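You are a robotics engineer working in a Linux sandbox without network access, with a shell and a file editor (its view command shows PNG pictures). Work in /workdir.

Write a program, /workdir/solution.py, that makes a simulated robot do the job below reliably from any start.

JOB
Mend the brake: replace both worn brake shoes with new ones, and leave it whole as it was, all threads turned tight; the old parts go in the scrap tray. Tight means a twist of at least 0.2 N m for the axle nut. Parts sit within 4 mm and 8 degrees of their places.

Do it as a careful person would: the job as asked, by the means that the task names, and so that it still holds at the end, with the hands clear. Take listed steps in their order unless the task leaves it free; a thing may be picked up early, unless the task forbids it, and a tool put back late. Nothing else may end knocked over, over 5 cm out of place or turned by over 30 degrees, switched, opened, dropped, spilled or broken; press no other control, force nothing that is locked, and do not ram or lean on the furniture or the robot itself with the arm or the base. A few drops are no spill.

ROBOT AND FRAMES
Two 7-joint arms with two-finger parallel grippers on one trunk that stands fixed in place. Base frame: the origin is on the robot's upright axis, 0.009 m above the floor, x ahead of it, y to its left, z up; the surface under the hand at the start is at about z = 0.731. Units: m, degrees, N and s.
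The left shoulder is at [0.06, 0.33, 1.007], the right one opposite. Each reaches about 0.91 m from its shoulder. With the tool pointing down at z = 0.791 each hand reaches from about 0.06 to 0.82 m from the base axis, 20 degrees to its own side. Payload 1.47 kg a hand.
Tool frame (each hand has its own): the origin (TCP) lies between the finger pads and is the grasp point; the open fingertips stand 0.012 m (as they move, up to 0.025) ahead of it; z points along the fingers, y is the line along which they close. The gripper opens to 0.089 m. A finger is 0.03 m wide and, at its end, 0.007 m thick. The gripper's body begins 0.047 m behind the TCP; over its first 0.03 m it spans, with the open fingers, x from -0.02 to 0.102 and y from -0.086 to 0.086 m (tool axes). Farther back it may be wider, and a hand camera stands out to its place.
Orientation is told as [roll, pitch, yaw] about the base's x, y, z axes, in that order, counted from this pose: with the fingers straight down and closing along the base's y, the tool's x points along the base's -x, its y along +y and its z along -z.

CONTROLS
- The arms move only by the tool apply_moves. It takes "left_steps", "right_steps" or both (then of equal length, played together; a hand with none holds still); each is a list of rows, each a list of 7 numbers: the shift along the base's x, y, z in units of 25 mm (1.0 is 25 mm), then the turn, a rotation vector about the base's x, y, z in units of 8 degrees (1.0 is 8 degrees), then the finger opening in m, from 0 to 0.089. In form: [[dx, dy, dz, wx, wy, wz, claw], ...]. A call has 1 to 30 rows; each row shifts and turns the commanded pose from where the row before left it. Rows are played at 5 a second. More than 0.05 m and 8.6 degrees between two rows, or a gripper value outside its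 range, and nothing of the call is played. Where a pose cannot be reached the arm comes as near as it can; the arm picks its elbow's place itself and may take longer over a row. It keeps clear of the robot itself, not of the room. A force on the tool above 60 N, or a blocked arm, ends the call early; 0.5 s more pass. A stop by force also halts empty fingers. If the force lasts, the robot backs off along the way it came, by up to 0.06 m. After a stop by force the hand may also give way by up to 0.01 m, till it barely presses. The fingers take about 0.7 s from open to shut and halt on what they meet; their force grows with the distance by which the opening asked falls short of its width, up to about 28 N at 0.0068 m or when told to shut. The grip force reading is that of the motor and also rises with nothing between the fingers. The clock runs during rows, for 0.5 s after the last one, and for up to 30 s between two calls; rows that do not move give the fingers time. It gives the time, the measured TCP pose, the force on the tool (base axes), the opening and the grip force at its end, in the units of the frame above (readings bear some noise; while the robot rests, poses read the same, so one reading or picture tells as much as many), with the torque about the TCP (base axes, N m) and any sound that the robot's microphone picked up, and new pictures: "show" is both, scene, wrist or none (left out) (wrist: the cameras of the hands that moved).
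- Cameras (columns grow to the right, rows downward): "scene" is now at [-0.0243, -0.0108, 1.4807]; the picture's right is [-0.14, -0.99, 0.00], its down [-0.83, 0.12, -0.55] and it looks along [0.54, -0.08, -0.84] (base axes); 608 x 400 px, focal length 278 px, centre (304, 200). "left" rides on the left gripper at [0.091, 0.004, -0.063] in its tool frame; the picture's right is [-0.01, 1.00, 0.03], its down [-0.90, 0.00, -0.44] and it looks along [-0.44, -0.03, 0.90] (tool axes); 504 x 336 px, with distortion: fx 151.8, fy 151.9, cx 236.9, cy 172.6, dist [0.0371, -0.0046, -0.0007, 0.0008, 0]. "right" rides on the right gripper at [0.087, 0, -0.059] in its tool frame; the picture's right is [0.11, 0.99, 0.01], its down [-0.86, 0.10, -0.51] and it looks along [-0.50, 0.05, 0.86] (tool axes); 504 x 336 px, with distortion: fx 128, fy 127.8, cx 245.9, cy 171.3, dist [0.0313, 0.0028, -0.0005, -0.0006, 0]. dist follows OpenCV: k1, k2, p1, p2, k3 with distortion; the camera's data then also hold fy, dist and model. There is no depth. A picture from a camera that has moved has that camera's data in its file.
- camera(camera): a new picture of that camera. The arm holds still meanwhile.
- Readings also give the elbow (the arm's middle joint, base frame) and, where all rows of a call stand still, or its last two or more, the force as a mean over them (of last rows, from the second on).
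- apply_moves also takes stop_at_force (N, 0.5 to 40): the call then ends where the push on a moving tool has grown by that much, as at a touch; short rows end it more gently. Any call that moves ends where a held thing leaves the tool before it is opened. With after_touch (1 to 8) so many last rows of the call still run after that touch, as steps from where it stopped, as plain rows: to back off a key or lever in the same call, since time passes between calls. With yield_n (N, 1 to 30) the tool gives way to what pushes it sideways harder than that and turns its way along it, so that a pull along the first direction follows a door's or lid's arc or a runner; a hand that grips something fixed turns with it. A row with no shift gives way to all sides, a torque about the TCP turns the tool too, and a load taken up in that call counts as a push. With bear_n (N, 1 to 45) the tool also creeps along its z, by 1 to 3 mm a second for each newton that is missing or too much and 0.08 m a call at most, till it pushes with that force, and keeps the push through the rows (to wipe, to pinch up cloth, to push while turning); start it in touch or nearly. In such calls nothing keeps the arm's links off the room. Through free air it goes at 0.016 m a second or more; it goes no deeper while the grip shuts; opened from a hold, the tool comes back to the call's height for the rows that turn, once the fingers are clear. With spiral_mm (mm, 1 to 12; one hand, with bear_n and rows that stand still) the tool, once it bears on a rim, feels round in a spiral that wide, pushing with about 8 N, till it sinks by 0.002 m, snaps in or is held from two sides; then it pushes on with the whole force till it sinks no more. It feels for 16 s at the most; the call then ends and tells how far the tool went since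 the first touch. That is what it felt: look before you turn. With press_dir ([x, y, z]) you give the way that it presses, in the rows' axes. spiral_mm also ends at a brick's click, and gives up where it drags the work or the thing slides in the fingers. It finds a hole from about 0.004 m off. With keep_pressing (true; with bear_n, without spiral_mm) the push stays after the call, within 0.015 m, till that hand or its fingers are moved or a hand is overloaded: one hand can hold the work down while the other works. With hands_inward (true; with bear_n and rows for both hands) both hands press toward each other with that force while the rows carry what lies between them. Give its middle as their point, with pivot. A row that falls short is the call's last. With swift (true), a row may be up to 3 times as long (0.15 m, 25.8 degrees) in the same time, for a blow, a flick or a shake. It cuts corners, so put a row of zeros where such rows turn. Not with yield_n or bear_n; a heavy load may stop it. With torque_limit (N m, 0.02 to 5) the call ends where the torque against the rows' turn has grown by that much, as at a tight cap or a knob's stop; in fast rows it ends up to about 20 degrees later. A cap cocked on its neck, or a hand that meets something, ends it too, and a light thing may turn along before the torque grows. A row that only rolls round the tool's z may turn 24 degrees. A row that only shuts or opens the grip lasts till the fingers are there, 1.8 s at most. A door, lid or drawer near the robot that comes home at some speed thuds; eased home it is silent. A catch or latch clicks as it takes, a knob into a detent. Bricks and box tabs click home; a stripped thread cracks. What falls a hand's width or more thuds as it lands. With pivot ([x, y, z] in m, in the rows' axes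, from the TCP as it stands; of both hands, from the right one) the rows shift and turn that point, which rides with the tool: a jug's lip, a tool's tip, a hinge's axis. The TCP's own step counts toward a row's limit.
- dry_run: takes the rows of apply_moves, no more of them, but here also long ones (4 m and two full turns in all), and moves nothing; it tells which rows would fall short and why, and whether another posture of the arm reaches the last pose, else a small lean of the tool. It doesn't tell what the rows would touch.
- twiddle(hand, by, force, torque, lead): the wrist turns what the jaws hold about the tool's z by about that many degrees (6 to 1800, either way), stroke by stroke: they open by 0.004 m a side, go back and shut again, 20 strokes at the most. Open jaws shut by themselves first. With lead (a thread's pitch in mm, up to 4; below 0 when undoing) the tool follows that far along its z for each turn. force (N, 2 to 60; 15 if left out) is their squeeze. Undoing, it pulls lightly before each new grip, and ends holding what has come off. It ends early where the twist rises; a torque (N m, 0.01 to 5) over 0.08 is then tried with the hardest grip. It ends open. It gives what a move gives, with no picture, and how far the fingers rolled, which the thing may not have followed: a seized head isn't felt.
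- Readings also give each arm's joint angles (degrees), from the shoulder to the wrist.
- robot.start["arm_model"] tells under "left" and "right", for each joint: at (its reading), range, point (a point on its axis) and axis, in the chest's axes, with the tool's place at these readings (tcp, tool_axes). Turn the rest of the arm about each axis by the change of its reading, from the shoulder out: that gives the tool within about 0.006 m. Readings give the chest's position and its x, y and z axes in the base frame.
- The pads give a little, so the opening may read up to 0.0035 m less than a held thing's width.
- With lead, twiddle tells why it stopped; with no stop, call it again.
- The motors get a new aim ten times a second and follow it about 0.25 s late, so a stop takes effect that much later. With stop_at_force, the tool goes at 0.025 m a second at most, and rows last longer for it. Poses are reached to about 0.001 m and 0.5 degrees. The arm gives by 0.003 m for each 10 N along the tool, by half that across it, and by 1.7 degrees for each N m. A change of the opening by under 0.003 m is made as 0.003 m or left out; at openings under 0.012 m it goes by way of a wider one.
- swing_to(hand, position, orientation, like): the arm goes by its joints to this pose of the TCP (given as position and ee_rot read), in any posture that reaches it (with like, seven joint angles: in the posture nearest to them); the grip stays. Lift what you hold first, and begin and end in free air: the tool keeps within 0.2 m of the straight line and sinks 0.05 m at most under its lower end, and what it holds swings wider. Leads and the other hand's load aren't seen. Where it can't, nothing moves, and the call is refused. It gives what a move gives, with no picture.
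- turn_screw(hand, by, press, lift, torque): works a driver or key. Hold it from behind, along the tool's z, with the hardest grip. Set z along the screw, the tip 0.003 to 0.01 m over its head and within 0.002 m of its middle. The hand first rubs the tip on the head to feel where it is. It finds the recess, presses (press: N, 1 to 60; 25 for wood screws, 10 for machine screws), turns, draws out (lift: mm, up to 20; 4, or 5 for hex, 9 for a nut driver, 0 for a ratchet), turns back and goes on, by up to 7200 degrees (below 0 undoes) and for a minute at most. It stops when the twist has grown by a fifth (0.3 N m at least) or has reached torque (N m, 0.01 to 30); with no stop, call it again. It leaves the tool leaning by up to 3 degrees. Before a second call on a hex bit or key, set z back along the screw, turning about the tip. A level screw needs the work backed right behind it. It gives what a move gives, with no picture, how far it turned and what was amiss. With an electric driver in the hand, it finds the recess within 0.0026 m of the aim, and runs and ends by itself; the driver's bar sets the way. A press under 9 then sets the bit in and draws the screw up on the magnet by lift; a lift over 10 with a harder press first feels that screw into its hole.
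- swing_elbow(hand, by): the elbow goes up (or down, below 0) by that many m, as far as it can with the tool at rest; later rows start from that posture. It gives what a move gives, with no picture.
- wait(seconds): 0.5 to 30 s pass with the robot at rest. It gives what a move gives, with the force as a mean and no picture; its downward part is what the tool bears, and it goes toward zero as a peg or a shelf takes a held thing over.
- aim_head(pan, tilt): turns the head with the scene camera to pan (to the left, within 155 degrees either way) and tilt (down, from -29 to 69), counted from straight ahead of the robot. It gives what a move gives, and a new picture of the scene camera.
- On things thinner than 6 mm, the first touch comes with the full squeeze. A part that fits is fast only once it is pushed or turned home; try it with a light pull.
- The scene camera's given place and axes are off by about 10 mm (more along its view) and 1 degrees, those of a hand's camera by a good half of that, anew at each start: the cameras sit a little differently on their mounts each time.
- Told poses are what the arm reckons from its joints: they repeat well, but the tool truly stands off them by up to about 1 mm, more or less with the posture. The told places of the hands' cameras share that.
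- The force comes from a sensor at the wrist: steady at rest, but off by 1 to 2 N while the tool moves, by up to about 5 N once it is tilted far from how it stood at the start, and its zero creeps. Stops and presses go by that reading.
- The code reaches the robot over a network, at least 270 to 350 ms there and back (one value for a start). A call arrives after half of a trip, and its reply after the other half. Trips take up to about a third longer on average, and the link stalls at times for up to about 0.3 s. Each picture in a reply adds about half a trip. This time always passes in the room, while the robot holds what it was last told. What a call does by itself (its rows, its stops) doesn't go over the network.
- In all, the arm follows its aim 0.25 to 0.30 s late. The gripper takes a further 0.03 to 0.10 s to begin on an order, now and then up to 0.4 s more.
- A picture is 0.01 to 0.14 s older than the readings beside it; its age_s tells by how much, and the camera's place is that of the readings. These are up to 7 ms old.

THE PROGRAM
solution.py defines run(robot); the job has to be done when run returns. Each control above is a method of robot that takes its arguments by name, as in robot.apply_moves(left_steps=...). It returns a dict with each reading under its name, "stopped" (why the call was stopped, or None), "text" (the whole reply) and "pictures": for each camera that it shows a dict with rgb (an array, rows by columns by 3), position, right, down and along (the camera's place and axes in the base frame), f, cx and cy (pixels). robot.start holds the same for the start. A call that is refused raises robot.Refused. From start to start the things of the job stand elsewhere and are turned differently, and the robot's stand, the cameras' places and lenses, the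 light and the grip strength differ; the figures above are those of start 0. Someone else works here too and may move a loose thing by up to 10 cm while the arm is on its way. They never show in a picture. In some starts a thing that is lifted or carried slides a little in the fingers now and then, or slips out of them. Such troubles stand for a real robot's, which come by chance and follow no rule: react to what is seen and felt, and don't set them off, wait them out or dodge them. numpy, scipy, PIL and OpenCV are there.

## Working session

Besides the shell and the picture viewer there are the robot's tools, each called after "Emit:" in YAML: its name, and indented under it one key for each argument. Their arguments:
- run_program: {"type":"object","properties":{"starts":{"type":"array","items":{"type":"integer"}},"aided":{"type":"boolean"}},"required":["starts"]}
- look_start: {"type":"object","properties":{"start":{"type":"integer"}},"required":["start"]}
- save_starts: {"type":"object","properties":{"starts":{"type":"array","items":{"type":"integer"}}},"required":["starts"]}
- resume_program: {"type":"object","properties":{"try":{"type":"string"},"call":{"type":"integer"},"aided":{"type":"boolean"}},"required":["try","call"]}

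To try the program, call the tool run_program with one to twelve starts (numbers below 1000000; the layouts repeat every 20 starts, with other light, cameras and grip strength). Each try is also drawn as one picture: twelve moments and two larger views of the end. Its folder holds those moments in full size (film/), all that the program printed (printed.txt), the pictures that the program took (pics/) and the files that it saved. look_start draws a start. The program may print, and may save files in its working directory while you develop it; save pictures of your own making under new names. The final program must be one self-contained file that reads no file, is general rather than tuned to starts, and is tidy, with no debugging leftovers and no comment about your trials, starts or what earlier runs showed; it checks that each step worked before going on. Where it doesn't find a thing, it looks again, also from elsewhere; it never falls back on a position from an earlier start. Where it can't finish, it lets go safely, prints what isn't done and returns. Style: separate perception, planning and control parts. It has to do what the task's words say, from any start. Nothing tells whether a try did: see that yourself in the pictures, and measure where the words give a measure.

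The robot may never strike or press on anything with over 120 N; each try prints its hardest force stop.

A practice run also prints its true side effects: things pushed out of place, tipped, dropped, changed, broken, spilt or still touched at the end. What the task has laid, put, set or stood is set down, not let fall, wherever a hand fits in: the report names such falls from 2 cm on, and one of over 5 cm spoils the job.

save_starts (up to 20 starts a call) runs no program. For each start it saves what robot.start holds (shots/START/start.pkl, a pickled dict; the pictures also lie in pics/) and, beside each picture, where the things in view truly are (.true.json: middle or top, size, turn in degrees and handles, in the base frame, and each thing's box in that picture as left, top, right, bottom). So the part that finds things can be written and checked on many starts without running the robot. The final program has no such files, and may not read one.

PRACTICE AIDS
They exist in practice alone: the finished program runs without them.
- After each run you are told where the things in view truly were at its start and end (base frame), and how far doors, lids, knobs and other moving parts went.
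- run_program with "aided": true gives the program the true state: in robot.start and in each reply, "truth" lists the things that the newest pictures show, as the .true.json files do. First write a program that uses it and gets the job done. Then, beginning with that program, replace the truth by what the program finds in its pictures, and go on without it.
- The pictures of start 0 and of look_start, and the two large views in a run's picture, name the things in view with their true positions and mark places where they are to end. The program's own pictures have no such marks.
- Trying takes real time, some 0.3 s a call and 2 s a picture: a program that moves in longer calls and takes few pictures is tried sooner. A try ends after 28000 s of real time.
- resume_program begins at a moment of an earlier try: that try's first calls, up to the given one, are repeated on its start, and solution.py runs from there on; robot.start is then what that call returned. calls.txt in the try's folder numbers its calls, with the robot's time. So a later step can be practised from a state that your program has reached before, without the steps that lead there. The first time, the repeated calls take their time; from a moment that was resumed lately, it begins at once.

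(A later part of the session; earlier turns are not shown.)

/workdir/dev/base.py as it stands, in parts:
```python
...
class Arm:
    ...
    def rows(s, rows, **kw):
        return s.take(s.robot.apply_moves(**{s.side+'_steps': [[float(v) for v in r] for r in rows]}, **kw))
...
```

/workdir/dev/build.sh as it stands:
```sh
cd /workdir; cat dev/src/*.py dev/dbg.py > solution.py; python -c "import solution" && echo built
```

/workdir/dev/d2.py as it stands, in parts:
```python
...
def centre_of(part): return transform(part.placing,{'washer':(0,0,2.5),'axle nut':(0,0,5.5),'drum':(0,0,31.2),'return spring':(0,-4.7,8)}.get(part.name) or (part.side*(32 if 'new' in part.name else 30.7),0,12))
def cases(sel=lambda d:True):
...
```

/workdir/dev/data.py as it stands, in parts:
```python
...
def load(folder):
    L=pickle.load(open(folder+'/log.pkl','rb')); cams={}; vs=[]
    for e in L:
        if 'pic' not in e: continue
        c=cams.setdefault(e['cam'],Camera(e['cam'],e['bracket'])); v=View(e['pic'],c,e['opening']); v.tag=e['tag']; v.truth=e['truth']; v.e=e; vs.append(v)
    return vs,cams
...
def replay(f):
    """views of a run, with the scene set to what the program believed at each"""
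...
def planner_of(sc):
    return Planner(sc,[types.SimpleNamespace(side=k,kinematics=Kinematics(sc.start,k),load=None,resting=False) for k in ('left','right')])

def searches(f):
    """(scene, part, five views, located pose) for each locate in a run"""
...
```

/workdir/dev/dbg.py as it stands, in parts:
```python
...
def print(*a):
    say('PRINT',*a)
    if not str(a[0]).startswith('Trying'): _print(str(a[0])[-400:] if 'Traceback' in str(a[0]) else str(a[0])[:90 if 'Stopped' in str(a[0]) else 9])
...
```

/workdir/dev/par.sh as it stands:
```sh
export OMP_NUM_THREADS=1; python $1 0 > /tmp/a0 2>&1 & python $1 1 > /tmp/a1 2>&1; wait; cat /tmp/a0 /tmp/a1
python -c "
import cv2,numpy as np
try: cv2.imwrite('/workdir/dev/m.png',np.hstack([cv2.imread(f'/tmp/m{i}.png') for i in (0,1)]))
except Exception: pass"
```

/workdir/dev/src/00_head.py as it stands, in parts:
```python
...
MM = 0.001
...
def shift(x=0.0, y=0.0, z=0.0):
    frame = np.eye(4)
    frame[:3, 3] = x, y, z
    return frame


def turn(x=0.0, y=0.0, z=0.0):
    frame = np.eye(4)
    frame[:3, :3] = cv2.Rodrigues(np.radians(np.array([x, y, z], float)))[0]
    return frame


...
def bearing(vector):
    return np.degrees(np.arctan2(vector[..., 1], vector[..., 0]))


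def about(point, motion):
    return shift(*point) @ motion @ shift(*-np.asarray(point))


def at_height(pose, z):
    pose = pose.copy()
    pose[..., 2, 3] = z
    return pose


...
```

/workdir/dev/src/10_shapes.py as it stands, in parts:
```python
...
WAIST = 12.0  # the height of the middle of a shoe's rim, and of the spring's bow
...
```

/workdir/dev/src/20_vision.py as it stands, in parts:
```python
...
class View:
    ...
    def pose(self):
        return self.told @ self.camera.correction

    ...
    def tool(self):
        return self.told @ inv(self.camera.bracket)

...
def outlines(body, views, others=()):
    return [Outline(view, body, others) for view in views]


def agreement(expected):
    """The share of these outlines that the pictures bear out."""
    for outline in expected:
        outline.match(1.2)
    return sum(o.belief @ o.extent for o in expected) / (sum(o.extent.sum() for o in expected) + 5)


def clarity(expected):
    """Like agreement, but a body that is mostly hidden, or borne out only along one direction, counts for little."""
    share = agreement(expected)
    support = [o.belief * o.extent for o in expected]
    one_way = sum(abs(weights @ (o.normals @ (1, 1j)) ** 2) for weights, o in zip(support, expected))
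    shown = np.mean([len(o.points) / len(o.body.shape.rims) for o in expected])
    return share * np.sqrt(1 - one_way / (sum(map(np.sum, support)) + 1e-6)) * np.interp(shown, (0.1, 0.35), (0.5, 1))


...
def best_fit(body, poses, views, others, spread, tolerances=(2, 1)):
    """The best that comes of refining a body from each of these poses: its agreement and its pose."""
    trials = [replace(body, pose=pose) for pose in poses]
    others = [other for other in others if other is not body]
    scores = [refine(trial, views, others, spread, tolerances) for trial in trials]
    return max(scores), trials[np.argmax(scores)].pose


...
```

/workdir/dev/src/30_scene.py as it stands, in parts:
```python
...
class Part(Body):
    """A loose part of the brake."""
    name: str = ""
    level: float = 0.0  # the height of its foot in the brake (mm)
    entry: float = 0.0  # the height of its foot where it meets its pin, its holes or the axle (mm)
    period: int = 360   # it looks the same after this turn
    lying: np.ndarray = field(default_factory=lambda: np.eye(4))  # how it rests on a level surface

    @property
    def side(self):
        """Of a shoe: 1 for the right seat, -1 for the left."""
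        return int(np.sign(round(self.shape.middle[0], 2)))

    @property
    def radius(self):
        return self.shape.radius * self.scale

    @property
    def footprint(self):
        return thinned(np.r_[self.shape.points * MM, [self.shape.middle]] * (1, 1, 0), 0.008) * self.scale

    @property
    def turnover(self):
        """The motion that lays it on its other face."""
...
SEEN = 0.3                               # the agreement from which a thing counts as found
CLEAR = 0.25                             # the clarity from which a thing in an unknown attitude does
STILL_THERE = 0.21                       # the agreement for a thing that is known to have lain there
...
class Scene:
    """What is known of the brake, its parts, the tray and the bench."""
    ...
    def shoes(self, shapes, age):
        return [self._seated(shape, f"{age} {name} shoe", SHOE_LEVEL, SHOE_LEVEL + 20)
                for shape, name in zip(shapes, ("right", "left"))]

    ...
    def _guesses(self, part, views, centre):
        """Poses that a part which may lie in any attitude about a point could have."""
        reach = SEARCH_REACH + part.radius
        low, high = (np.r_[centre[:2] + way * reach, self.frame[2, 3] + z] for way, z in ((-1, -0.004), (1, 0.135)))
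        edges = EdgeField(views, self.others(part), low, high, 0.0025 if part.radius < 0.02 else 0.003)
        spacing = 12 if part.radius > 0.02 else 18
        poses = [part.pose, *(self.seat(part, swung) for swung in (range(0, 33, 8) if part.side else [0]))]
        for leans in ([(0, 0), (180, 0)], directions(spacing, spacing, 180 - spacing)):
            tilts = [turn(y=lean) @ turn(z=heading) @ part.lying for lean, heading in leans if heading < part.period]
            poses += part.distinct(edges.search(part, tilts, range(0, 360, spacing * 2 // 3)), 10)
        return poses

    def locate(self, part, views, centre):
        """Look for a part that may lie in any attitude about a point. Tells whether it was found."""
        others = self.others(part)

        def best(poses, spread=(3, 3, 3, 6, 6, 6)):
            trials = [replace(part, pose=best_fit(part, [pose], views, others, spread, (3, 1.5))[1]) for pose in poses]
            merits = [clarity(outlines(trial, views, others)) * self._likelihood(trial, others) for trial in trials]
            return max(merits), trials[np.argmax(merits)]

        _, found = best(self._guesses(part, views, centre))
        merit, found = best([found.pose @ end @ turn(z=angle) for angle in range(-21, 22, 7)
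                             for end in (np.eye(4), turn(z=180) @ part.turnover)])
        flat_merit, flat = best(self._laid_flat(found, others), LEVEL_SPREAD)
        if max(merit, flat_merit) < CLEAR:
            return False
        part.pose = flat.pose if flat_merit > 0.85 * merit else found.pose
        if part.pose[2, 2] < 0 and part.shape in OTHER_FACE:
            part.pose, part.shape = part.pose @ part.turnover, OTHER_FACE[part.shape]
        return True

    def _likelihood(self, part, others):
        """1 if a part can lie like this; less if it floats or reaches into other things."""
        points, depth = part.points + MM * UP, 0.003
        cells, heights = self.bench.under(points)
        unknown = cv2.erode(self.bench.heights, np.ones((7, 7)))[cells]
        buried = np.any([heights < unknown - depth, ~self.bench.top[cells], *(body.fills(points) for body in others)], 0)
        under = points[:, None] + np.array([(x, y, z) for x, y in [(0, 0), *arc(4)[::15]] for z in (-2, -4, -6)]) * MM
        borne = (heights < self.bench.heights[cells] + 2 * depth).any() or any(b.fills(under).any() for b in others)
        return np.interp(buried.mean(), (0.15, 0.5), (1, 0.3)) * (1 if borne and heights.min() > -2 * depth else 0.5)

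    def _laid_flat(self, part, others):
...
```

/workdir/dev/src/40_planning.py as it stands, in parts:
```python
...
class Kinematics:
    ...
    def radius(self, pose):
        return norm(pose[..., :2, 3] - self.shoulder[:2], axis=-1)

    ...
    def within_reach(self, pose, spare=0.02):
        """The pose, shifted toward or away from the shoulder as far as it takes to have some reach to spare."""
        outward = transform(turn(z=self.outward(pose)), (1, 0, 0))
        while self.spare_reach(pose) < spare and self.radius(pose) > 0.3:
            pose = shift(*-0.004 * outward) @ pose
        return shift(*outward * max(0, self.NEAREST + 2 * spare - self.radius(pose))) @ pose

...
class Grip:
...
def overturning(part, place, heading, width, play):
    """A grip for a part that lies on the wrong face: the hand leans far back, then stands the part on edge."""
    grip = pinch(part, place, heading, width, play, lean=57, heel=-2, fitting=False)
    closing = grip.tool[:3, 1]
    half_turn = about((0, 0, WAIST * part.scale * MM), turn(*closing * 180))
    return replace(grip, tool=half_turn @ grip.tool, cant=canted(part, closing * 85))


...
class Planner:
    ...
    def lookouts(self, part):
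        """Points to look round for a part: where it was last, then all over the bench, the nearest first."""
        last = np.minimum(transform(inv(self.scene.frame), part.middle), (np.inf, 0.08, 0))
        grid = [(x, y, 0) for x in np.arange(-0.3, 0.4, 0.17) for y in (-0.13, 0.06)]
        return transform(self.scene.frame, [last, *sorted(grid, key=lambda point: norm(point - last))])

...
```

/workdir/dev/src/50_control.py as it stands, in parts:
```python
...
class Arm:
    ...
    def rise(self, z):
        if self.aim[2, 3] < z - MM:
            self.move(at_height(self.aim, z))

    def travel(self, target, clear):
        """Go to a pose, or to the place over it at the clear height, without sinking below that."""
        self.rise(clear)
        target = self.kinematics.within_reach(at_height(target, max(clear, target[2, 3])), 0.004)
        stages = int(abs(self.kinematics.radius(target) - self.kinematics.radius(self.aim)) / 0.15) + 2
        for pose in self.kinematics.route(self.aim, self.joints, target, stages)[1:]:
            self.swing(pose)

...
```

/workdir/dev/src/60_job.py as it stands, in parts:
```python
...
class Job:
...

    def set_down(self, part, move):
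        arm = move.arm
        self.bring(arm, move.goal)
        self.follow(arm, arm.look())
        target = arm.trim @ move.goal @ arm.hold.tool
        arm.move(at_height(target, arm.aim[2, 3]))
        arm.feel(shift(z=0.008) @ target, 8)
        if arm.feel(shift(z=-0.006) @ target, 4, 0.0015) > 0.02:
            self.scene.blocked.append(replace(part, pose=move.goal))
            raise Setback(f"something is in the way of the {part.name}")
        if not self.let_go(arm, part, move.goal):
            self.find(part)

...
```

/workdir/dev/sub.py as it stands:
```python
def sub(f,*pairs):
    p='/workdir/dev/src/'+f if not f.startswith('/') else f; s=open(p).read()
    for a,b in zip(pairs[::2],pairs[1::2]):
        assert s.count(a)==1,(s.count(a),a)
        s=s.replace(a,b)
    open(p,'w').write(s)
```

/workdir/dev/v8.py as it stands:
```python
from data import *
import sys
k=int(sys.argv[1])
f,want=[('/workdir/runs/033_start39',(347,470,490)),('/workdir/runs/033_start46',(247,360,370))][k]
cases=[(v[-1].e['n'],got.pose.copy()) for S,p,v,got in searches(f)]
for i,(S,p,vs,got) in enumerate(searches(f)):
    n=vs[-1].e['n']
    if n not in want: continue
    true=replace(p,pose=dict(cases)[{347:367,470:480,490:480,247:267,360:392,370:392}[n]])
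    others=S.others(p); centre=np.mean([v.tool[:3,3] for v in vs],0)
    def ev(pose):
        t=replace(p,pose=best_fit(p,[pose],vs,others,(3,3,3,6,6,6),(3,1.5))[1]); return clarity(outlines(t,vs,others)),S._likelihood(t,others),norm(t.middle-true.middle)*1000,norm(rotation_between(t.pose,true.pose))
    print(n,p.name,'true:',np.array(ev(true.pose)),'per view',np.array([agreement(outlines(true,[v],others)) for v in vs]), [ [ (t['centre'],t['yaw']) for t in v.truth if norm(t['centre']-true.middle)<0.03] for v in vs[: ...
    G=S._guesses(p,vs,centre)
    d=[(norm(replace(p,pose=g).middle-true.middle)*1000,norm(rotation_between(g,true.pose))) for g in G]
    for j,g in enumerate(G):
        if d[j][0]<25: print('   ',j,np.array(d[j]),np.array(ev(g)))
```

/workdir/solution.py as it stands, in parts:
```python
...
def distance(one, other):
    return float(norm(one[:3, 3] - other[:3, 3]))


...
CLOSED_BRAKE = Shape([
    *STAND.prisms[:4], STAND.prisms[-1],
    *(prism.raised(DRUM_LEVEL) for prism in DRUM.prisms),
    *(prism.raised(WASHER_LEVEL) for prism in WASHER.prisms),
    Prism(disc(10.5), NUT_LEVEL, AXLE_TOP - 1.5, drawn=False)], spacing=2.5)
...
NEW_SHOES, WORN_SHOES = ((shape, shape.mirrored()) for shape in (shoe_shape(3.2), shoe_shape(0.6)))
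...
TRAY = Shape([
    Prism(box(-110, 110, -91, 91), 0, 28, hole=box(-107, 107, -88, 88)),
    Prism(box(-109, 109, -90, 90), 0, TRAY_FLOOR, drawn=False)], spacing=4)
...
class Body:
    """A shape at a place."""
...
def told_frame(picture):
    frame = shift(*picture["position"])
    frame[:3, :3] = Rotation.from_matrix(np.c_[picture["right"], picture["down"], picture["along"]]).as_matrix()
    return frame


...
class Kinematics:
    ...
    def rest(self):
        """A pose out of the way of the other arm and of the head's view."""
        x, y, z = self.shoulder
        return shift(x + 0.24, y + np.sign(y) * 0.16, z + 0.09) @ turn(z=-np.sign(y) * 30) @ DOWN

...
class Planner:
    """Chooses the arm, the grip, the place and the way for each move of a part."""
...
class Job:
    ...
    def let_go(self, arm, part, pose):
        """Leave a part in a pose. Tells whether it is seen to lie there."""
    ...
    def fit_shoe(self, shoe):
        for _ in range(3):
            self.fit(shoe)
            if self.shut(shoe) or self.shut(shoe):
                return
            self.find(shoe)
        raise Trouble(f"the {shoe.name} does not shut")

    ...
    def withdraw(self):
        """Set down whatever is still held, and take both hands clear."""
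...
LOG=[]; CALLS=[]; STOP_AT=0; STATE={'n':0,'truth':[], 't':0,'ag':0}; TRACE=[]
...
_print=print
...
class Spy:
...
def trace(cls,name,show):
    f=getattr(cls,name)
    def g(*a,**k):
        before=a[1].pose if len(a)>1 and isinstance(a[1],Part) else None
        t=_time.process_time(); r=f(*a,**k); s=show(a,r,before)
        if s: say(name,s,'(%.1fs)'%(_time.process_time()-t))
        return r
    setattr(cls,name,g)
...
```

```bash
cd /workdir/dev && python3 - <<'E'
from sub import sub
sub('50_control.py','''        self.rise(clear)
        target = self.kinematics.within_reach(at_height(target, max(clear, target[2, 3])), 0.004)
        stages = int(abs(self.kinematics.radius(target) - self.kinematics.radius(self.aim)) / 0.15) + 2
''','''        steep = max(self.aim[2, 2], target[2, 2]) > -0.8  # a hand that leans far dips as it swings
        clear += 0.06 * steep
        self.rise(clear)
        target = self.kinematics.within_reach(at_height(target, max(clear, target[2, 3])), 0.004)
        stages = int(abs(self.kinematics.radius(target) - self.kinematics.radius(self.aim)) / 0.15) + 2 + steep
''')
sub('40_planning.py','lean=57, heel=-2, fitting=False','lean=57, heel=-2, cost=4, fitting=False')
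E
sed -i "s/if norm(t\['centre'\]-true.middle)<0.03/if 'centre' in t and norm(t['centre']-true.middle)<0.03/" v8.py; bash par.sh v8.py
```

```text
347 new left shoe true: [0.25 1.   0.21 0.62] per view [0.42 0.46 0.54 0.53 0.61] [[([0.421, -0.11, 0.773], -174.0)], [([0.419, -0.11, 0.773], 6.0)], [([0.419, -0.11, 0.773], 6.0)]]
    0 [24.09 45.05] [ 0.09  1.   25.45 45.76]
    16 [  8.33 179.18] [  0.13   1.     5.81 179.94]
    17 [ 10.6  178.58] [  0.16   1.     8.49 179.33]
    18 [  9.68 179.36] [  0.19   1.     6.39 179.94]
    19 [4.28 7.48] [0.25 1.   0.19 0.63]
    20 [13.26 35.97] [ 0.14  1.   13.87 35.61]
    21 [12.5  25.31] [ 0.17  1.   10.95 23.1 ]
    22 [ 6.56 13.52] [0.25 1.   0.32 0.85]
    25 [ 18.56 178.15] [  0.17   1.    17.57 179.38]
470 return spring true: [0.45 1.   0.35 1.11] per view [0.45 0.45 0.5  0.53 0.51] [[([0.403, -0.095, 0.752], 51.0)], [([0.403, -0.095, 0.752], 51.0)], [([0.403, -0.095, 0.752], 51.0)]]
    2 [  6.78 179.95] [  0.45   0.5    6.74 179.29]
    3 [1.54 6.56] [0.45 1.   0.3  1.48]
    4 [  7.17 178.16] [  0.33   0.5    7.26 179.01]
    5 [ 4.   33.55] [ 0.33  1.    2.34 34.03]
    6 [  7.47 178.26] [  0.35   0.5    7.13 179.92]
    7 [ 3.48 23.96] [ 0.35  1.    2.08 23.71]
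    8 [ 5.57 73.18] [ 0.33  1.    4.94 73.56]
    9 [ 14.08 174.  ] [  0.28   0.5   10.86 179.85]
    10 [  9.81 176.23] [  0.33   1.     8.37 179.5 ]
    11 [ 6.32 55.42] [ 0.31  1.    5.04 67.71]
    12 [1.64 5.86] [0.45 1.   0.34 0.93]
    13 [  4.35 169.35] [  0.42   1.     6.97 177.35]
    14 [  3.94 168.07] [  0.45   1.     6.65 179.96]
    15 [ 5.88 21.01] [0.44 1.   0.57 1.15]
    16 [ 4.72 21.82] [ 0.39  1.    0.92 11.72]
    17 [ 4.45 28.7 ] [ 0.33  1.    1.98 29.5 ]
    18 [ 5.39 71.84] [ 0.33  1.    4.94 73.64]
    19 [  4.08 176.81] [  0.3    1.     6.83 179.01]
    20 [ 4.17 28.35] [ 0.34  1.    2.25 25.42]
    21 [ 7.19 67.64] [ 0.33  1.    5.42 73.79]
490 return spring true: [0.46 1.   0.51 1.26] per view [0.45 0.45 0.53 0.55 0.49] [[([0.403, -0.095, 0.752], 51.0)], [([0.403, -0.095, 0.752], 51.0)], [([0.403, -0.095, 0.752], 51.0)]]
    0 [0. 0.] [0.46 1.   0.51 1.26]
    2 [  6.76 179.95] [  0.46   0.5    6.64 179.56]
    3 [1.45 6.56] [0.46 1.   0.45 2.49]
    4 [ 4.28 33.55] [ 0.35  1.    2.35 33.95]
    5 [  7.26 178.16] [  0.35   0.5    7.06 178.94]
    6 [ 3.3  23.96] [ 0.37  1.    2.02 23.87]
    7 [  7.38 178.26] [  0.37   0.5    7.19 179.91]
    8 [ 5.84 73.18] [ 0.34  1.    4.86 73.4 ]
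    9 [  9.61 176.23] [  0.34   1.     8.4  179.44]
    10 [ 6.98 63.37] [ 0.33  1.    5.07 71.12]
    11 [ 14. 174.] [  0.28   1.    10.49 177.62]
    12 [1.62 5.86] [0.46 1.   0.56 0.9 ]
    13 [  3.83 168.07] [  0.46   1.     6.57 179.93]
    14 [  3.76 169.35] [  0.46   0.5    6.54 179.11]
    15 [ 4.44 20.38] [0.46 1.   0.7  0.58]
    16 [ 4.6  21.82] [0.45 1.   1.42 3.56]
    17 [ 4.74 28.7 ] [ 0.35  1.    2.13 30.82]
    18 [ 7.59 17.67] [0.46 1.   0.44 2.52]
    19 [ 3.91 38.89] [ 0.36  1.    2.59 32.16]
    20 [ 4.02 28.35] [ 0.37  1.    2.19 25.87]
    21 [ 2.71 37.61] [ 0.35  1.    2.45 36.2 ]
247 new right shoe true: [0.24 1.   0.52 0.36] per view [0.44 0.48 0.44 0.47 0.5 ] [[([0.414, 0.01, 0.778], 100.0)], [([0.414, 0.01, 0.778], 100.0)], [([0.414, 0.01, 0.778], 100.0)]]
    0 [14.3  44.58] [ 0.1   1.   12.35 45.14]
    16 [ 6.95 14.31] [0.23 1.   0.71 0.18]
    17 [  7.19 177.74] [  0.2    1.     5.36 179.92]
    18 [ 2.76 12.71] [0.24 1.   0.33 0.66]
    19 [  4.34 179.05] [  0.19   1.     1.94 179.99]
    21 [ 5.59 18.41] [ 0.12  0.5   7.59 16.75]
    23 [ 7.27 22.42] [ 0.14  1.    6.19 20.97]
360 new left shoe true: [0.22 1.   1.37 0.42] per view [0.32 0.42 0.5  0.42 0.4 ] [[([0.434, -0.014, 0.778], -148.0)], [([0.434, -0.014, 0.778], 32.0)], [([0.434, -0.014, 0.778], 32.0)]]
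    0 [20.24 45.06] [ 0.09  1.   19.85 41.71]
    16 [  3.25 179.22] [  0.13   1.     2.53 178.86]
    18 [ 6.93 14.09] [0.18 1.   3.45 5.51]
    19 [ 11.07 177.02] [  0.11   1.     9.88 178.42]
    20 [ 18.55 176.11] [  0.13   1.    18.59 178.89]
    22 [  9.33 179.1 ] [  0.16   1.     8.63 179.72]
    23 [ 7.68 24.28] [ 0.12  1.    6.95 22.05]
    24 [2.69 8.51] [0.22 1.   1.35 0.4 ]
370 new left shoe true: [0.22 1.   1.69 0.29] per view [0.34 0.34 0.44 0.38 0.42] [[([0.434, -0.014, 0.778], 32.0)], [([0.434, -0.014, 0.778], 32.0)], [([0.434, -0.014, 0.778], 32.0)]]
    0 [20.24 45.06] [ 0.1   1.   18.67 45.44]
    23 [ 10.82 175.09] [  0.09   1.    10.32 175.15]
```

```bash
cd /workdir/dev && cat d1.py; ls cache/loc | wc -l; cat > v8.py <<'E'
from data import *
import sys
k=int(sys.argv[1])
f,want='/workdir/runs/033_start39',((470,490)[k],)
for i,(S,p,vs,got) in enumerate(searches(f)):
    n=vs[-1].e['n']
    if n not in want: continue
    centre=planner_of(S).lookouts(p)[0]
    _l=S._likelihood
    def L(t,o):
        r=_l(t,o); c=clarity(outlines(t,vs,o))
        if c>0.38: print(n,'%.2f %.2f'%(c,r),t.middle*1000,'yaw %.0f'%bearing(t.pose[:3,0]),t.pose[2,2])
        return r
    S._likelihood=L
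    print(S.locate(p,vs,centre),p.middle*1000,bearing(p.pose[:3,0]),p.pose[2,2])
E
bash par.sh v8.py | cut -c1-100
```

```text
# dump refined candidates for every five-view search in the logs (for the sought part and two others)
from data import *
import os,random
os.makedirs('cache/loc',exist_ok=True)
fs=[f for f in sorted(glob.glob('/workdir/runs/0[2-9]*_start*')) if f.split('/')[-1]>='025' and os.path.exists(f+'/trace.txt') and ' locate ' in open(f+'/trace.txt').read()]
for f in fs[int(sys.argv[1])::2] if len(sys.argv)>1 else fs:
    for k,(S,p,views,got) in enumerate(searches(f)):
        n=views[-1].e['n']; rnd=random.Random(n)
        centre=np.mean([v.tool[:3,3] for v in views],0)
        for q in [p]+rnd.sample([q for q in S.parts if q is not p],1):
            name='cache/loc/%s_%d_%s.pkl'%(f.split('/')[-1],n,q.name.replace(' ','-'))
            if os.path.exists(name) or k>7: continue
            keep=p.pose,p.shape,q.pose
            if q is not p: p.pose,p.shape=got.pose,got.shape; q.pose=shift(z=1)@q.pose
            t=time.time()
            G=S._guesses(q,views,centre)
            fits=[best_fit(q,[g],views,S.bodies,(3,3,3,6,6,6),(3,1.5)) for g in G]
            q.pose=keep[2]; p.pose,p.shape=keep[:2]
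            pickle.dump(dict(f=f,n=n,name=q.name,own=q is p,fits=fits,centre=centre),open(name,'wb')); print(name,'%.0fs'%(time.time()-t),flush=True)
72
470 0.45 0.50 [403.88 -94.62 745.34] yaw -129 0.9999274770465558
470 0.45 1.00 [403.89 -94.54 752.18] yaw 51 -0.9996637659431686
470 0.45 1.00 [403.92 -94.56 752.28] yaw 51 -0.9998782003674845
470 0.43 1.00 [403.81 -94.73 745.11] yaw -129 0.9971161591036163
470 0.45 1.00 [403.92 -94.57 745.46] yaw -129 0.999998954160871
470 0.44 1.00 [404.   -94.66 752.6 ] yaw 51 -0.9998585151221365
470 0.39 1.00 [404.62 -94.57 752.42] yaw 51 -0.9794843567670657
470 0.40 0.50 [404.41 -94.37 744.84] yaw -136 0.9991256714869335
470 0.45 0.50 [403.92 -94.66 745.31] yaw -129 0.9998748403002373
470 0.45 0.50 [403.92 -94.65 745.29] yaw -129 0.9998975639455191
470 0.45 0.50 [403.91 -94.65 745.29] yaw -129 0.9998642500695204
470 0.45 0.50 [403.87 -94.67 745.17] yaw -128 0.999738927629087
False [ 430.75 -118.21  776.5 ] -115.73094137433597 0.08715574274765815
490 0.46 1.00 [403.76 -94.41 752.39] yaw 51 -0.9997733334033508
490 0.46 0.50 [403.78 -94.52 745.46] yaw -129 0.9999109936311876
490 0.46 1.00 [403.68 -94.39 752.01] yaw 51 -0.9990164170190319
490 0.46 1.00 [403.75 -94.42 752.46] yaw 51 -0.999896564962416
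490 0.46 1.00 [403.8  -94.49 745.53] yaw -129 0.9999461814201165
490 0.46 0.50 [403.72 -94.54 745.56] yaw -129 0.9998637276679633
490 0.46 1.00 [403.73 -94.43 752.68] yaw 51 -0.999963434103793
490 0.45 1.00 [403.72 -94.39 753.4 ] yaw 50 -0.9983005087208304
490 0.46 1.00 [403.74 -94.42 752.25] yaw 51 -0.9989455487809841
490 0.42 0.50 [404.07 -94.31 744.94] yaw -134 0.9991355201749968
490 0.46 0.50 [403.81 -94.56 745.38] yaw -129 0.9997990748727795
490 0.46 0.50 [403.8  -94.53 745.41] yaw -129 0.999844980986208
490 0.46 0.50 [403.82 -94.57 745.25] yaw -129 0.9996325787956738
490 0.46 0.50 [403.76 -94.61 745.05] yaw -129 0.9993128680694101
True [411.42 -98.15 752.17] -102.20326875641626 -0.9999999856096262
```

```bash
cd /workdir/dev && python3 - <<'E'
from sub import sub
sub('30_scene.py','''    @property
    def flat(self):
''','''    @property
    def twin(self):
        """The half turn after which a shoe or the spring looks nearly the same."""
        return about((0, 0, WAIST * self.scale * MM), turn(x=180) if self.side else turn(y=180))

    @property
    def flat(self):
''','''        merit, found = best([found.pose @ end @ turn(z=angle) for angle in range(-21, 22, 7)
                             for end in (np.eye(4), turn(z=180) @ part.turnover)])
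''','''        merit, found = best([pose @ turn(z=angle) for angle in range(-21, 22, 7)
                             for pose in (found.pose, found.pose @ part.twin)])
''','''        return np.interp(buried.mean(), (0.15, 0.5), (1, 0.3)) * (1 if borne and heights.min() > -2 * depth else 0.5)
''','''        rests = np.interp(heights.min(), (-2 * depth, -depth / 2), (0.5, 1)) if borne else 0.5
        return np.interp(buried.mean(), (0.15, 0.5), (1, 0.3)) * rests
''')
E
sed -i 's/or k>7/or k>11/' d1.py; bash par.sh d1.py | wc -l
```

```text
Still running in the background as job /tmp/bash_jobs.1000/f56ff5cc4f97 (pid 8890).
```

```bash
cd /workdir/dev && cat > d3.py <<'E'
from d2 import *
k=int(sys.argv[1]); rows=[]
for d,S,q,views,T in cases(lambda d:d['n']%2==k):
    others=S.others(q)
    for sc,pose in d['fits']:
        t=replace(q,pose=pose); ex=outlines(t,views,others); share=agreement(ex)
        def ow(ws): return sum(abs(w@(o.normals@(1,1j))**2) for w,o in zip(ws,ex))/(sum(map(np.sum,ws))+1e-6)
        sup=ow([o.belief*o.extent for o in ex]); exp=ow([o.extent for o in ex])
        shown=np.mean([len(o.points)/len(t.shape.rims) for o in ex])
        dist=norm(centre_of(t)-T['centre'])*1000 if T else 999
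        rows.append(dict(key=(d['f'][-11:],d['n'],q.name),share=share,sup=sup,exp=exp,shown=shown,L=S._likelihood(t,others),dist=dist,tilt=np.degrees(np.arccos(pose[2,2].clip(-1,1))),ttilt=T and T.get('tilt'),off=T and norm((T['centre']-d['centre'])[:2])*1000))
pickle.dump(rows,open(f'cache/d3_{k}.pkl','wb'))
E
ls cache/loc | wc -l; cat /tmp/bash_jobs.1000/f56ff5cc4f97/rc
```

```text
182cat: /tmp/bash_jobs.1000/f56ff5cc4f97/rc: No such file or directory
```

```bash
cd /workdir/dev && ls cache/loc | wc -l && timeout 570 bash par.sh d3.py; cat > d4.py <<'E'
import pickle,numpy as np,collections
R=sum((pickle.load(open(f'cache/d3_{k}.pkl','rb')) for k in (0,1)),[])
by=collections.defaultdict(list)
for r in R: by[r['key']].append(r)
vis=lambda r:np.interp(r['shown'],(0.1,0.35),(0.5,1))*r['L']
F={'now':lambda r:r['share']*np.sqrt(1-r['sup'])*vis(r),
   'half':lambda r:r['share']*np.sqrt(1-r['sup'])/(1-r['exp'])**0.25*vis(r),
   'norm':lambda r:r['share']*np.sqrt((1-r['sup'])/(1-r['exp']))*vis(r),
   'normc':lambda r:r['share']*np.sqrt(min(1,(1-r['sup'])/(1-r['exp'])))*vis(r),
   'lin':lambda r:r['share']*min(1,(1-r['sup'])/(1-r['exp']))*vis(r)}
for name,f in F.items():
    print('==',name)
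    for kind in ('new','worn','return','washer','axle','drum'):
        tr,ph=[],[]
        for key,rows in by.items():
            if not key[2].startswith(kind): continue
            good=[f(r) for r in rows if r['dist']<5]; bad=[f(r) for r in rows if r['dist']>45]
            if good and rows[0]['off']<130: tr.append(max(good))
            if bad: ph.append(max(bad))
        print('%7s true'%kind,len(tr),np.sort(tr)[:7].round(2),'phantom',len(ph),np.sort(ph)[-7:].round(2))
E
python3 d4.py
```

```text
250
== now
    new true 48 [0.   0.   0.   0.22 0.24 0.25 0.25] phantom 76 [0.16 0.17 0.17 0.18 0.18 0.19 0.24]
   worn true 13 [0.3  0.3  0.32 0.34 0.34 0.35 0.36] phantom 52 [0.16 0.16 0.18 0.18 0.19 0.24 0.36]
 return true 10 [0.36 0.37 0.41 0.45 0.45 0.45 0.46] phantom 25 [0.13 0.14 0.15 0.15 0.15 0.16 0.16]
 washer true 17 [0.11 0.41 0.43 0.46 0.47 0.47 0.48] phantom 29 [0.15 0.15 0.17 0.18 0.18 0.19 0.2 ]
   axle true 26 [0.13 0.15 0.16 0.16 0.16 0.16 0.18] phantom 40 [0.19 0.2  0.2  0.2  0.21 0.23 0.3 ]
   drum true 11 [0.41 0.48 0.49 0.5  0.5  0.51 0.54] phantom 27 [0.15 0.15 0.15 0.16 0.16 0.17 0.18]
== half
    new true 48 [0.   0.   0.   0.3  0.31 0.31 0.33] phantom 76 [0.2  0.21 0.21 0.21 0.22 0.23 0.26]
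   worn true 13 [0.32 0.35 0.36 0.37 0.37 0.39 0.39] phantom 52 [0.18 0.19 0.2  0.2  0.23 0.25 0.39]
 return true 10 [0.41 0.41 0.43 0.47 0.47 0.48 0.48] phantom 25 [0.15 0.17 0.17 0.17 0.17 0.18 0.18]
 washer true 17 [0.12 0.42 0.45 0.47 0.48 0.49 0.5 ] phantom 29 [0.17 0.18 0.18 0.18 0.19 0.2  0.21]
   axle true 26 [0.14 0.15 0.16 0.16 0.16 0.16 0.19] phantom 40 [0.21 0.21 0.21 0.22 0.24 0.26 0.31]
   drum true 11 [0.43 0.49 0.51 0.52 0.52 0.54 0.55] phantom 27 [0.16 0.16 0.17 0.17 0.17 0.18 0.19]
== norm
    new true 48 [0.   0.   0.   0.37 0.4  0.42 0.43] phantom 76 [0.24 0.27 0.28 0.29 0.3  0.3  0.31]
   worn true 13 [0.35 0.37 0.38 0.39 0.39 0.41 0.42] phantom 52 [0.21 0.22 0.22 0.27 0.27 0.27 0.42]
 return true 10 [0.45 0.46 0.46 0.49 0.5  0.5  0.51] phantom 25 [0.18 0.19 0.2  0.2  0.2  0.2  0.22]
 washer true 17 [0.12 0.43 0.47 0.47 0.5  0.51 0.52] phantom 29 [0.2  0.2  0.21 0.22 0.22 0.24 0.25]
   axle true 26 [0.15 0.15 0.16 0.16 0.16 0.16 0.19] phantom 40 [0.22 0.22 0.22 0.25 0.28 0.29 0.32]
   drum true 11 [0.45 0.5  0.53 0.54 0.55 0.56 0.56] phantom 27 [0.17 0.17 0.18 0.19 0.19 0.19 0.19]
== normc
    new true 48 [0.   0.   0.   0.37 0.4  0.42 0.43] phantom 76 [0.24 0.27 0.28 0.29 0.3  0.3  0.31]
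   worn true 13 [0.35 0.37 0.38 0.39 0.39 0.41 0.42] phantom 52 [0.21 0.22 0.22 0.27 0.27 0.27 0.42]
 return true 10 [0.45 0.46 0.46 0.49 0.5  0.5  0.51] phantom 25 [0.18 0.19 0.2  0.2  0.2  0.2  0.22]
 washer true 17 [0.12 0.43 0.47 0.47 0.49 0.51 0.51] phantom 29 [0.2  0.2  0.21 0.22 0.22 0.24 0.25]
   axle true 26 [0.15 0.15 0.16 0.16 0.16 0.16 0.19] phantom 40 [0.22 0.22 0.22 0.25 0.28 0.29 0.32]
   drum true 11 [0.45 0.5  0.51 0.54 0.54 0.55 0.56] phantom 27 [0.17 0.17 0.18 0.19 0.19 0.19 0.19]
== lin
    new true 48 [0.   0.   0.   0.34 0.35 0.36 0.37] phantom 76 [0.22 0.25 0.26 0.27 0.27 0.29 0.29]
   worn true 13 [0.33 0.37 0.37 0.38 0.38 0.41 0.41] phantom 52 [0.18 0.21 0.21 0.24 0.25 0.26 0.4 ]
 return true 10 [0.39 0.41 0.44 0.48 0.49 0.49 0.5 ] phantom 25 [0.15 0.15 0.19 0.19 0.19 0.19 0.2 ]
 washer true 17 [0.12 0.42 0.45 0.45 0.49 0.51 0.51] phantom 29 [0.17 0.18 0.18 0.18 0.19 0.19 0.2 ]
   axle true 26 [0.15 0.15 0.15 0.15 0.16 0.16 0.18] phantom 40 [0.2  0.21 0.21 0.21 0.23 0.27 0.31]
   drum true 11 [0.45 0.5  0.51 0.54 0.54 0.55 0.55] phantom 27 [0.16 0.17 0.17 0.17 0.18 0.19 0.19]
```

```bash
cd /workdir/dev && cat >> d4.py <<'E'
f=F['half']
for key,rows in by.items():
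    good=[r for r in rows if r['dist']<5]; bad=[r for r in rows if r['dist']>45]
    if good and rows[0]['off']<130 and max(map(f,good))<0.3: r=max(good,key=f); print('LOW',key,{k:round(float(v),2) for k,v in r.items() if k!='key'})
    if bad and max(map(f,bad))>0.24: r=max(bad,key=f); print('PHANTOM',key,'%.2f'%f(r),{k:v and round(float(v),2) for k,v in r.items() if k!='key'})
    if not good and rows[0]['off'] and rows[0]['off']<110: print('MISSED',key,round(rows[0]['off']),rows[0]['ttilt'],round(min(r['dist'] for r in rows)))
E
python3 d4.py | grep -E "^(LOW|PHAN|MISS)"
```

```text
PHANTOM ('026_start16', 170, 'new left shoe') 0.26 {'share': 0.44, 'sup': 0.28, 'exp': 0.22, 'shown': 0.5, 'L': 0.65, 'dist': 164.68, 'tilt': 1.31, 'ttilt': 180.0, 'off': 161.32}
LOW ('029_start21', 492, 'new left shoe') {'share': 0.0, 'sup': 0.0, 'exp': 0.0, 'shown': 0.0, 'L': 0.3, 'dist': 1.28, 'tilt': 0.0, 'ttilt': 180.0, 'off': 32.16}
LOW ('029_start21', 562, 'new right shoe') {'share': 0.0, 'sup': 0.0, 'exp': 0.0, 'shown': 0.0, 'L': 0.3, 'dist': 1.57, 'tilt': 0.0, 'ttilt': 0.0, 'off': 31.48}
LOW ('029_start28', 662, 'axle nut') {'share': 0.44, 'sup': 0.12, 'exp': 0.04, 'shown': 0.98, 'L': 0.48, 'dist': 1.37, 'tilt': 158.61, 'ttilt': 0.0, 'off': 1.54}
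LOW ('029_start28', 684, 'axle nut') {'share': 0.42, 'sup': 0.14, 'exp': 0.05, 'shown': 0.97, 'L': 0.39, 'dist': 3.07, 'tilt': 153.88, 'ttilt': 0.0, 'off': 0.2}
LOW ('029_start28', 706, 'axle nut') {'share': 0.27, 'sup': 0.15, 'exp': 0.05, 'shown': 1.0, 'L': 0.81, 'dist': 2.44, 'tilt': 16.25, 'ttilt': 0.0, 'off': 2.34}
LOW ('029_start28', 728, 'axle nut') {'share': 0.42, 'sup': 0.1, 'exp': 0.04, 'shown': 0.99, 'L': 0.39, 'dist': 2.69, 'tilt': 160.95, 'ttilt': 0.0, 'off': 2.62}
LOW ('029_start28', 750, 'axle nut') {'share': 0.44, 'sup': 0.13, 'exp': 0.04, 'shown': 0.98, 'L': 0.39, 'dist': 2.28, 'tilt': 159.21, 'ttilt': 0.0, 'off': 2.5}
LOW ('029_start28', 772, 'axle nut') {'share': 0.43, 'sup': 0.09, 'exp': 0.05, 'shown': 0.98, 'L': 0.39, 'dist': 2.76, 'tilt': 156.89, 'ttilt': 0.0, 'off': 1.4}
LOW ('029_start28', 794, 'axle nut') {'share': 0.43, 'sup': 0.12, 'exp': 0.04, 'shown': 0.99, 'L': 0.48, 'dist': 1.99, 'tilt': 158.51, 'ttilt': 0.0, 'off': 1.75}
LOW ('029_start28', 816, 'axle nut') {'share': 0.45, 'sup': 0.11, 'exp': 0.04, 'shown': 0.99, 'L': 0.43, 'dist': 1.88, 'tilt': 160.96, 'ttilt': 0.0, 'off': 1.8}
LOW ('029_start28', 838, 'axle nut') {'share': 0.32, 'sup': 0.21, 'exp': 0.22, 'shown': 0.91, 'L': 0.48, 'dist': 0.9, 'tilt': 107.41, 'ttilt': 0.0, 'off': 0.51}
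PHANTOM ('031_start40', 338, 'axle nut') 0.26 {'share': 0.31, 'sup': 0.45, 'exp': 0.37, 'shown': 0.7, 'L': 1.0, 'dist': 404.66, 'tilt': 54.03, 'ttilt': 0, 'off': 271.8}
PHANTOM ('031_start53', 306, 'worn left shoe') 0.25 {'share': 0.31, 'sup': 0.35, 'exp': 0.24, 'shown': 0.42, 'L': 0.94, 'dist': 135.16, 'tilt': 4.62, 'ttilt': 180.0, 'off': 30.58}
LOW ('033_start46', 360, 'new left shoe') {'share': 0.45, 'sup': 0.75, 'exp': 0.68, 'shown': 0.73, 'L': 1.0, 'dist': 0.99, 'tilt': 89.77, 'ttilt': 90.0, 'off': 16.12}
MISSED ('033_start46', 370, 'new left shoe') 73 90 8
PHANTOM ('028_start21', 193, 'worn left shoe') 0.39 {'share': 0.43, 'sup': 0.3, 'exp': 0.23, 'shown': 0.61, 'L': 1.0, 'dist': 195.53, 'tilt': 177.48, 'ttilt': 180.0, 'off': 194.05}
PHANTOM ('029_start21', 277, 'axle nut') 0.31 {'share': 0.35, 'sup': 0.2, 'exp': 0.15, 'shown': 0.97, 'L': 0.95, 'dist': 268.69, 'tilt': 172.14, 'ttilt': 0, 'off': 156.02}
LOW ('029_start21', 663, 'new right shoe') {'share': 0.0, 'sup': 0.0, 'exp': 0.0, 'shown': 0.0, 'L': 0.3, 'dist': 1.57, 'tilt': 0.0, 'ttilt': 0.0, 'off': 30.44}
LOW ('029_start28', 201, 'axle nut') {'share': 0.42, 'sup': 0.08, 'exp': 0.05, 'shown': 0.99, 'L': 0.39, 'dist': 2.95, 'tilt': 160.47, 'ttilt': 0.0, 'off': 1.0}
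LOW ('029_start28', 201, 'washer') {'share': 0.52, 'sup': 0.18, 'exp': 0.11, 'shown': 0.81, 'L': 0.24, 'dist': 4.02, 'tilt': 175.22, 'ttilt': 0.0, 'off': 80.44}
```

```bash
cd /workdir/dev && cat >> d4.py <<'E'
for kind in ('axle','washer'):
    print('DIST',kind,np.sort([max(f(r) for r in rows if r['dist']<5) for key,rows in by.items() if key[2].startswith(kind) and key[0]!='029_start28' and any(r['dist']<5 for r in rows)]).round(2))
E
python3 d4.py | grep DIST; python3 - <<'E'
from sub import sub
sub('20_vision.py','''    share = agreement(expected)
    support = [o.belief * o.extent for o in expected]
    one_way = sum(abs(weights @ (o.normals @ (1, 1j)) ** 2) for weights, o in zip(support, expected))
    shown = np.mean([len(o.points) / len(o.body.shape.rims) for o in expected])
    return share * np.sqrt(1 - one_way / (sum(map(np.sum, support)) + 1e-6)) * np.interp(shown, (0.1, 0.35), (0.5, 1))
''','''    def variety(weights):
        one_way = sum(abs(w @ (o.normals @ (1, 1j)) ** 2) for w, o in zip(weights, expected))
        return 1 - one_way / (sum(map(np.sum, weights)) + 1e-6)

    share = agreement(expected)
    share *= variety([o.belief * o.extent for o in expected]) ** 0.5 / variety([o.extent for o in expected]) ** 0.25
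    shown = np.mean([len(o.points) / len(o.body.shape.rims) for o in expected])
    return share * np.interp(shown, (0.1, 0.35), (0.5, 1))
''')
sub('30_scene.py','CLEAR = 0.25 ','CLEAR = 0.27 ')
E
cat > v8.py <<'E'
# false alarms of the cling check
from data import *
k=int(sys.argv[1]); res={}
for f in sorted(glob.glob('/workdir/runs/031_start*'))[k::2]:
    prev=None
    for S,v in replay(f):
        if v.e['load']: 
            p=[p for p in S.parts if p.name==v.e['load']][0]; prev=(p,Grip(inv(p.pose)@v.tool,v.opening,0))
        elif prev and v.tag.split('/')[-1] in('set_down','insert'):
            p,g=prev; prev=None
            sc=[best_fit(p,[q],[v],S.bodies,(1.5,1.5,1,2,2,2),(3,1.5))[0] for q in [p.pose]+[v.tool@shift(y=s*(v.opening-g.width)/2)@inv(g.tool) for s in (1,-1)]]
            res.setdefault(p.name[:4],[]).append(max(sc[1:])/max(SEEN,sc[0]))
            if res[p.name[:4]][-1]>0.9: print(f[-7:],v.e['n'],p.name,np.array(sc))
for n,r in res.items(): print(n,np.sort(r)[-5:])
E
bash par.sh v8.py
```

```text
DIST axle [0.39 0.43 0.43 0.47 0.49 0.51 0.51 0.51 0.52 0.54 0.54 0.56 0.56 0.56
DIST washer [0.42 0.45 0.47 0.48 0.49 0.5  0.51 0.52 0.52 0.54 0.56 0.57 0.57 0.59
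axle [0.31 0.33 0.33 0.34 0.35]
wash [0.3  0.3  0.33 0.36 0.39]
drum [0.36 0.37 0.39 0.39 0.44]
retu [0.25 0.26 0.26 0.27 0.32]
worn [0.34 0.34 0.35 0.35 0.45]
new  [0.27 0.28 0.31 0.31 0.36]
start40 249 new right shoe [0.16 0.55 0.1 ]
axle [0.21 0.22 0.22 0.35 0.36]
wash [0.22 0.26 0.28 0.31 0.37]
drum [0.38 0.38 0.39 0.4  0.43]
retu [0.21 0.22 0.23 0.23 0.24]
worn [0.36 0.37 0.38 0.38 0.42]
new  [0.28 0.28 0.31 0.37 1.84]
```

```bash
cd /workdir/dev && python3 - <<'E'
from sub import sub
sub('30_scene.py','''    @property
    def footprint(self):''','''    @property
    def small(self):
        return self.radius < 0.02

    @property
    def footprint(self):''',
'0.0025 if part.radius < 0.02 else 0.003','0.0025 if part.small else 0.003',
'spacing = 12 if part.radius > 0.02 else 18','spacing = 18 if part.small else 12',
'if max(merit, flat_merit) < CLEAR:','if max(merit, flat_merit) < CLEAR * (1.2 if part.small else 1):')
E
cat > resume.py <<'E'
# appended after the build: RESUME=(folder, call); sets a Job up from that try's log
def job_at(robot):
    L=pickle.load(open('/workdir/'+RESUME[0]+'/log.pkl','rb')); last=L[-1]
    robot=Spy(robot); robot.start={**last['start'],**robot.start,'pictures':{s:robot.r.camera(camera=s)['pictures'][s] for s in('left','right')},'stopped':None}
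    job=Job(robot); e=[e for e in L[:-1] if e['n']<=RESUME[1]+1][-1]
    for a in job.arms: a.camera.correction=last['corr'][a.side]; a.resting=distance(a.pose,a.kinematics.rest())<0.02
    S=job.scene=Scene(Body(CLOSED_BRAKE,last['frame'],last['scale'])); S.new_shoes=S.shoes(NEW_SHOES,'new'); S.bench.top,S.bench.heights=last['bench']
    for p in S.parts:
        p.pose=e['parts'][p.name]
        if p.shape in WORN_SHOES: p.shape=WORN_SHOES[e['sides'][p.name]<0]
    S.tray=Body(TRAY,*e['tray']); job.planner,job.cruise=Planner(S,job.arms),S.cruise
    trims=[l for l in open('/workdir/'+RESUME[0]+'/trace.txt') if ' trims ' in l][0].split('trims [')[1].split(']')[0].split()
    for a,t in zip(job.arms,trims): a.trim=shift(z=float(t)*MM)
    return job,e
def run(robot):
    job,e=job_at(robot)
    try: practise(job,e)
    except Exception: _print(traceback.format_exc()[-600:])
    finally:
        sc=job.scene
        LOG.append(dict(corr={a.side:a.camera.correction for a in job.arms},frame=sc.frame,scale=sc.scale,bench=(sc.bench.top,sc.bench.heights),start={k:v for k,v in job.robot.start.items() if k!='pictures'}))
        pickle.dump(LOG,open('log.pkl','wb')); open('moves.txt','w').write('\n'.join(CALLS)+'\n'); open('trace.txt','w').write('\n'.join(TRACE)+'\n')
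E
cd ..; bash dev/build.sh; cat dev/resume.py >> solution.py; cat >> solution.py <<'E'
RESUME=('runs/031_start40',246)
def practise(job,e):
    arm=job.arms[1]; p=job.scene.new_shoes[0]
    arm.hold=Grip(inv(p.pose)@told_frame(e['pic'])@inv(e['bracket']),0.0081,0.0223)
    _print(job.let_go(arm,p,arm.pose@inv(arm.hold.tool)))
    job.fit_shoe(p); job.withdraw()
E
```

```text
built
```

Emit:
resume_program:
  try: "runs/031_start40"
  call: 246
  aided: true

```text
start 40: the program ran to its end; ended at 1182 s after 190 calls; force stops 0; side effects: none; picture: runs/034_start40/film.png
truly, at the start (base frame, m): new brake shoe middle [0.349, -0.26, 0.743], turned -124.0 degrees; new brake shoe middle [0.379, -0.156, 0.743], turned -112.0 degrees; ribbed alloy drum middle [0.483, 0.0, 0.797], turned -92.0 degrees; axle washer middle [0.483, 0.0, 0.83], turned -92.0 degrees; axle nut middle [0.483, 0.0, 0.84], turned 61.0 degrees; scrap top [0.485, 0.204, 0.735], turned -104.0 degrees; scrap tray middle [0.485, 0.204, 0.744], turned -104.0 degrees; cylinder barrel middle [0.336, -0.381, 0.77], turned -101.0 degrees; cylinder head middle [0.513, -0.348, 0.753], turned -82.0 degrees
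truly, at the end (base frame, m): new brake shoe middle [0.482, -0.031, 0.776], turned -92.0 degrees; new brake shoe middle [0.379, -0.156, 0.743], turned -112.0 degrees; horseshoe return spring middle [0.341, 0.264, 0.735], turned -91.0 degrees; ribbed alloy drum middle [0.53, -0.192, 0.762], turned -92.0 degrees; axle washer middle [0.322, -0.045, 0.733], turned -92.0 degrees; axle nut middle [0.326, 0.065, 0.736], turned 60.0 degrees; worn brake shoe middle [0.495, 0.254, 0.746], turned -106.0 degrees; worn brake shoe middle [0.479, 0.165, 0.746], turned -107.0 degrees; scrap top [0.485, 0.204, 0.735], turned -104.0 degrees; head washer middle [0.333, -0.493, 0.762], turned -92.0 degrees; head washer middle [0.332, -0.541, 0.762], turned -92.0 degrees; cylinder barrel middle [0.336, -0.381, 0.77], turned -101.0 degrees; head washer middle [0.33, -0.589, 0.762], turned -92.0 degrees; spark plug middle [0.38, -0.59, 0.773], turned -92.0 degrees; reed valve middle [0.378, -0.686, 0.753], turned -92.0 degrees; cylinder head middle [0.513, -0.348, 0.753], turned -82.0 degrees
True
[72 918s] SETBACK the new right shoe does not go into its place
[147 1078s] SETBACK the new right shoe does not go into its place
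```

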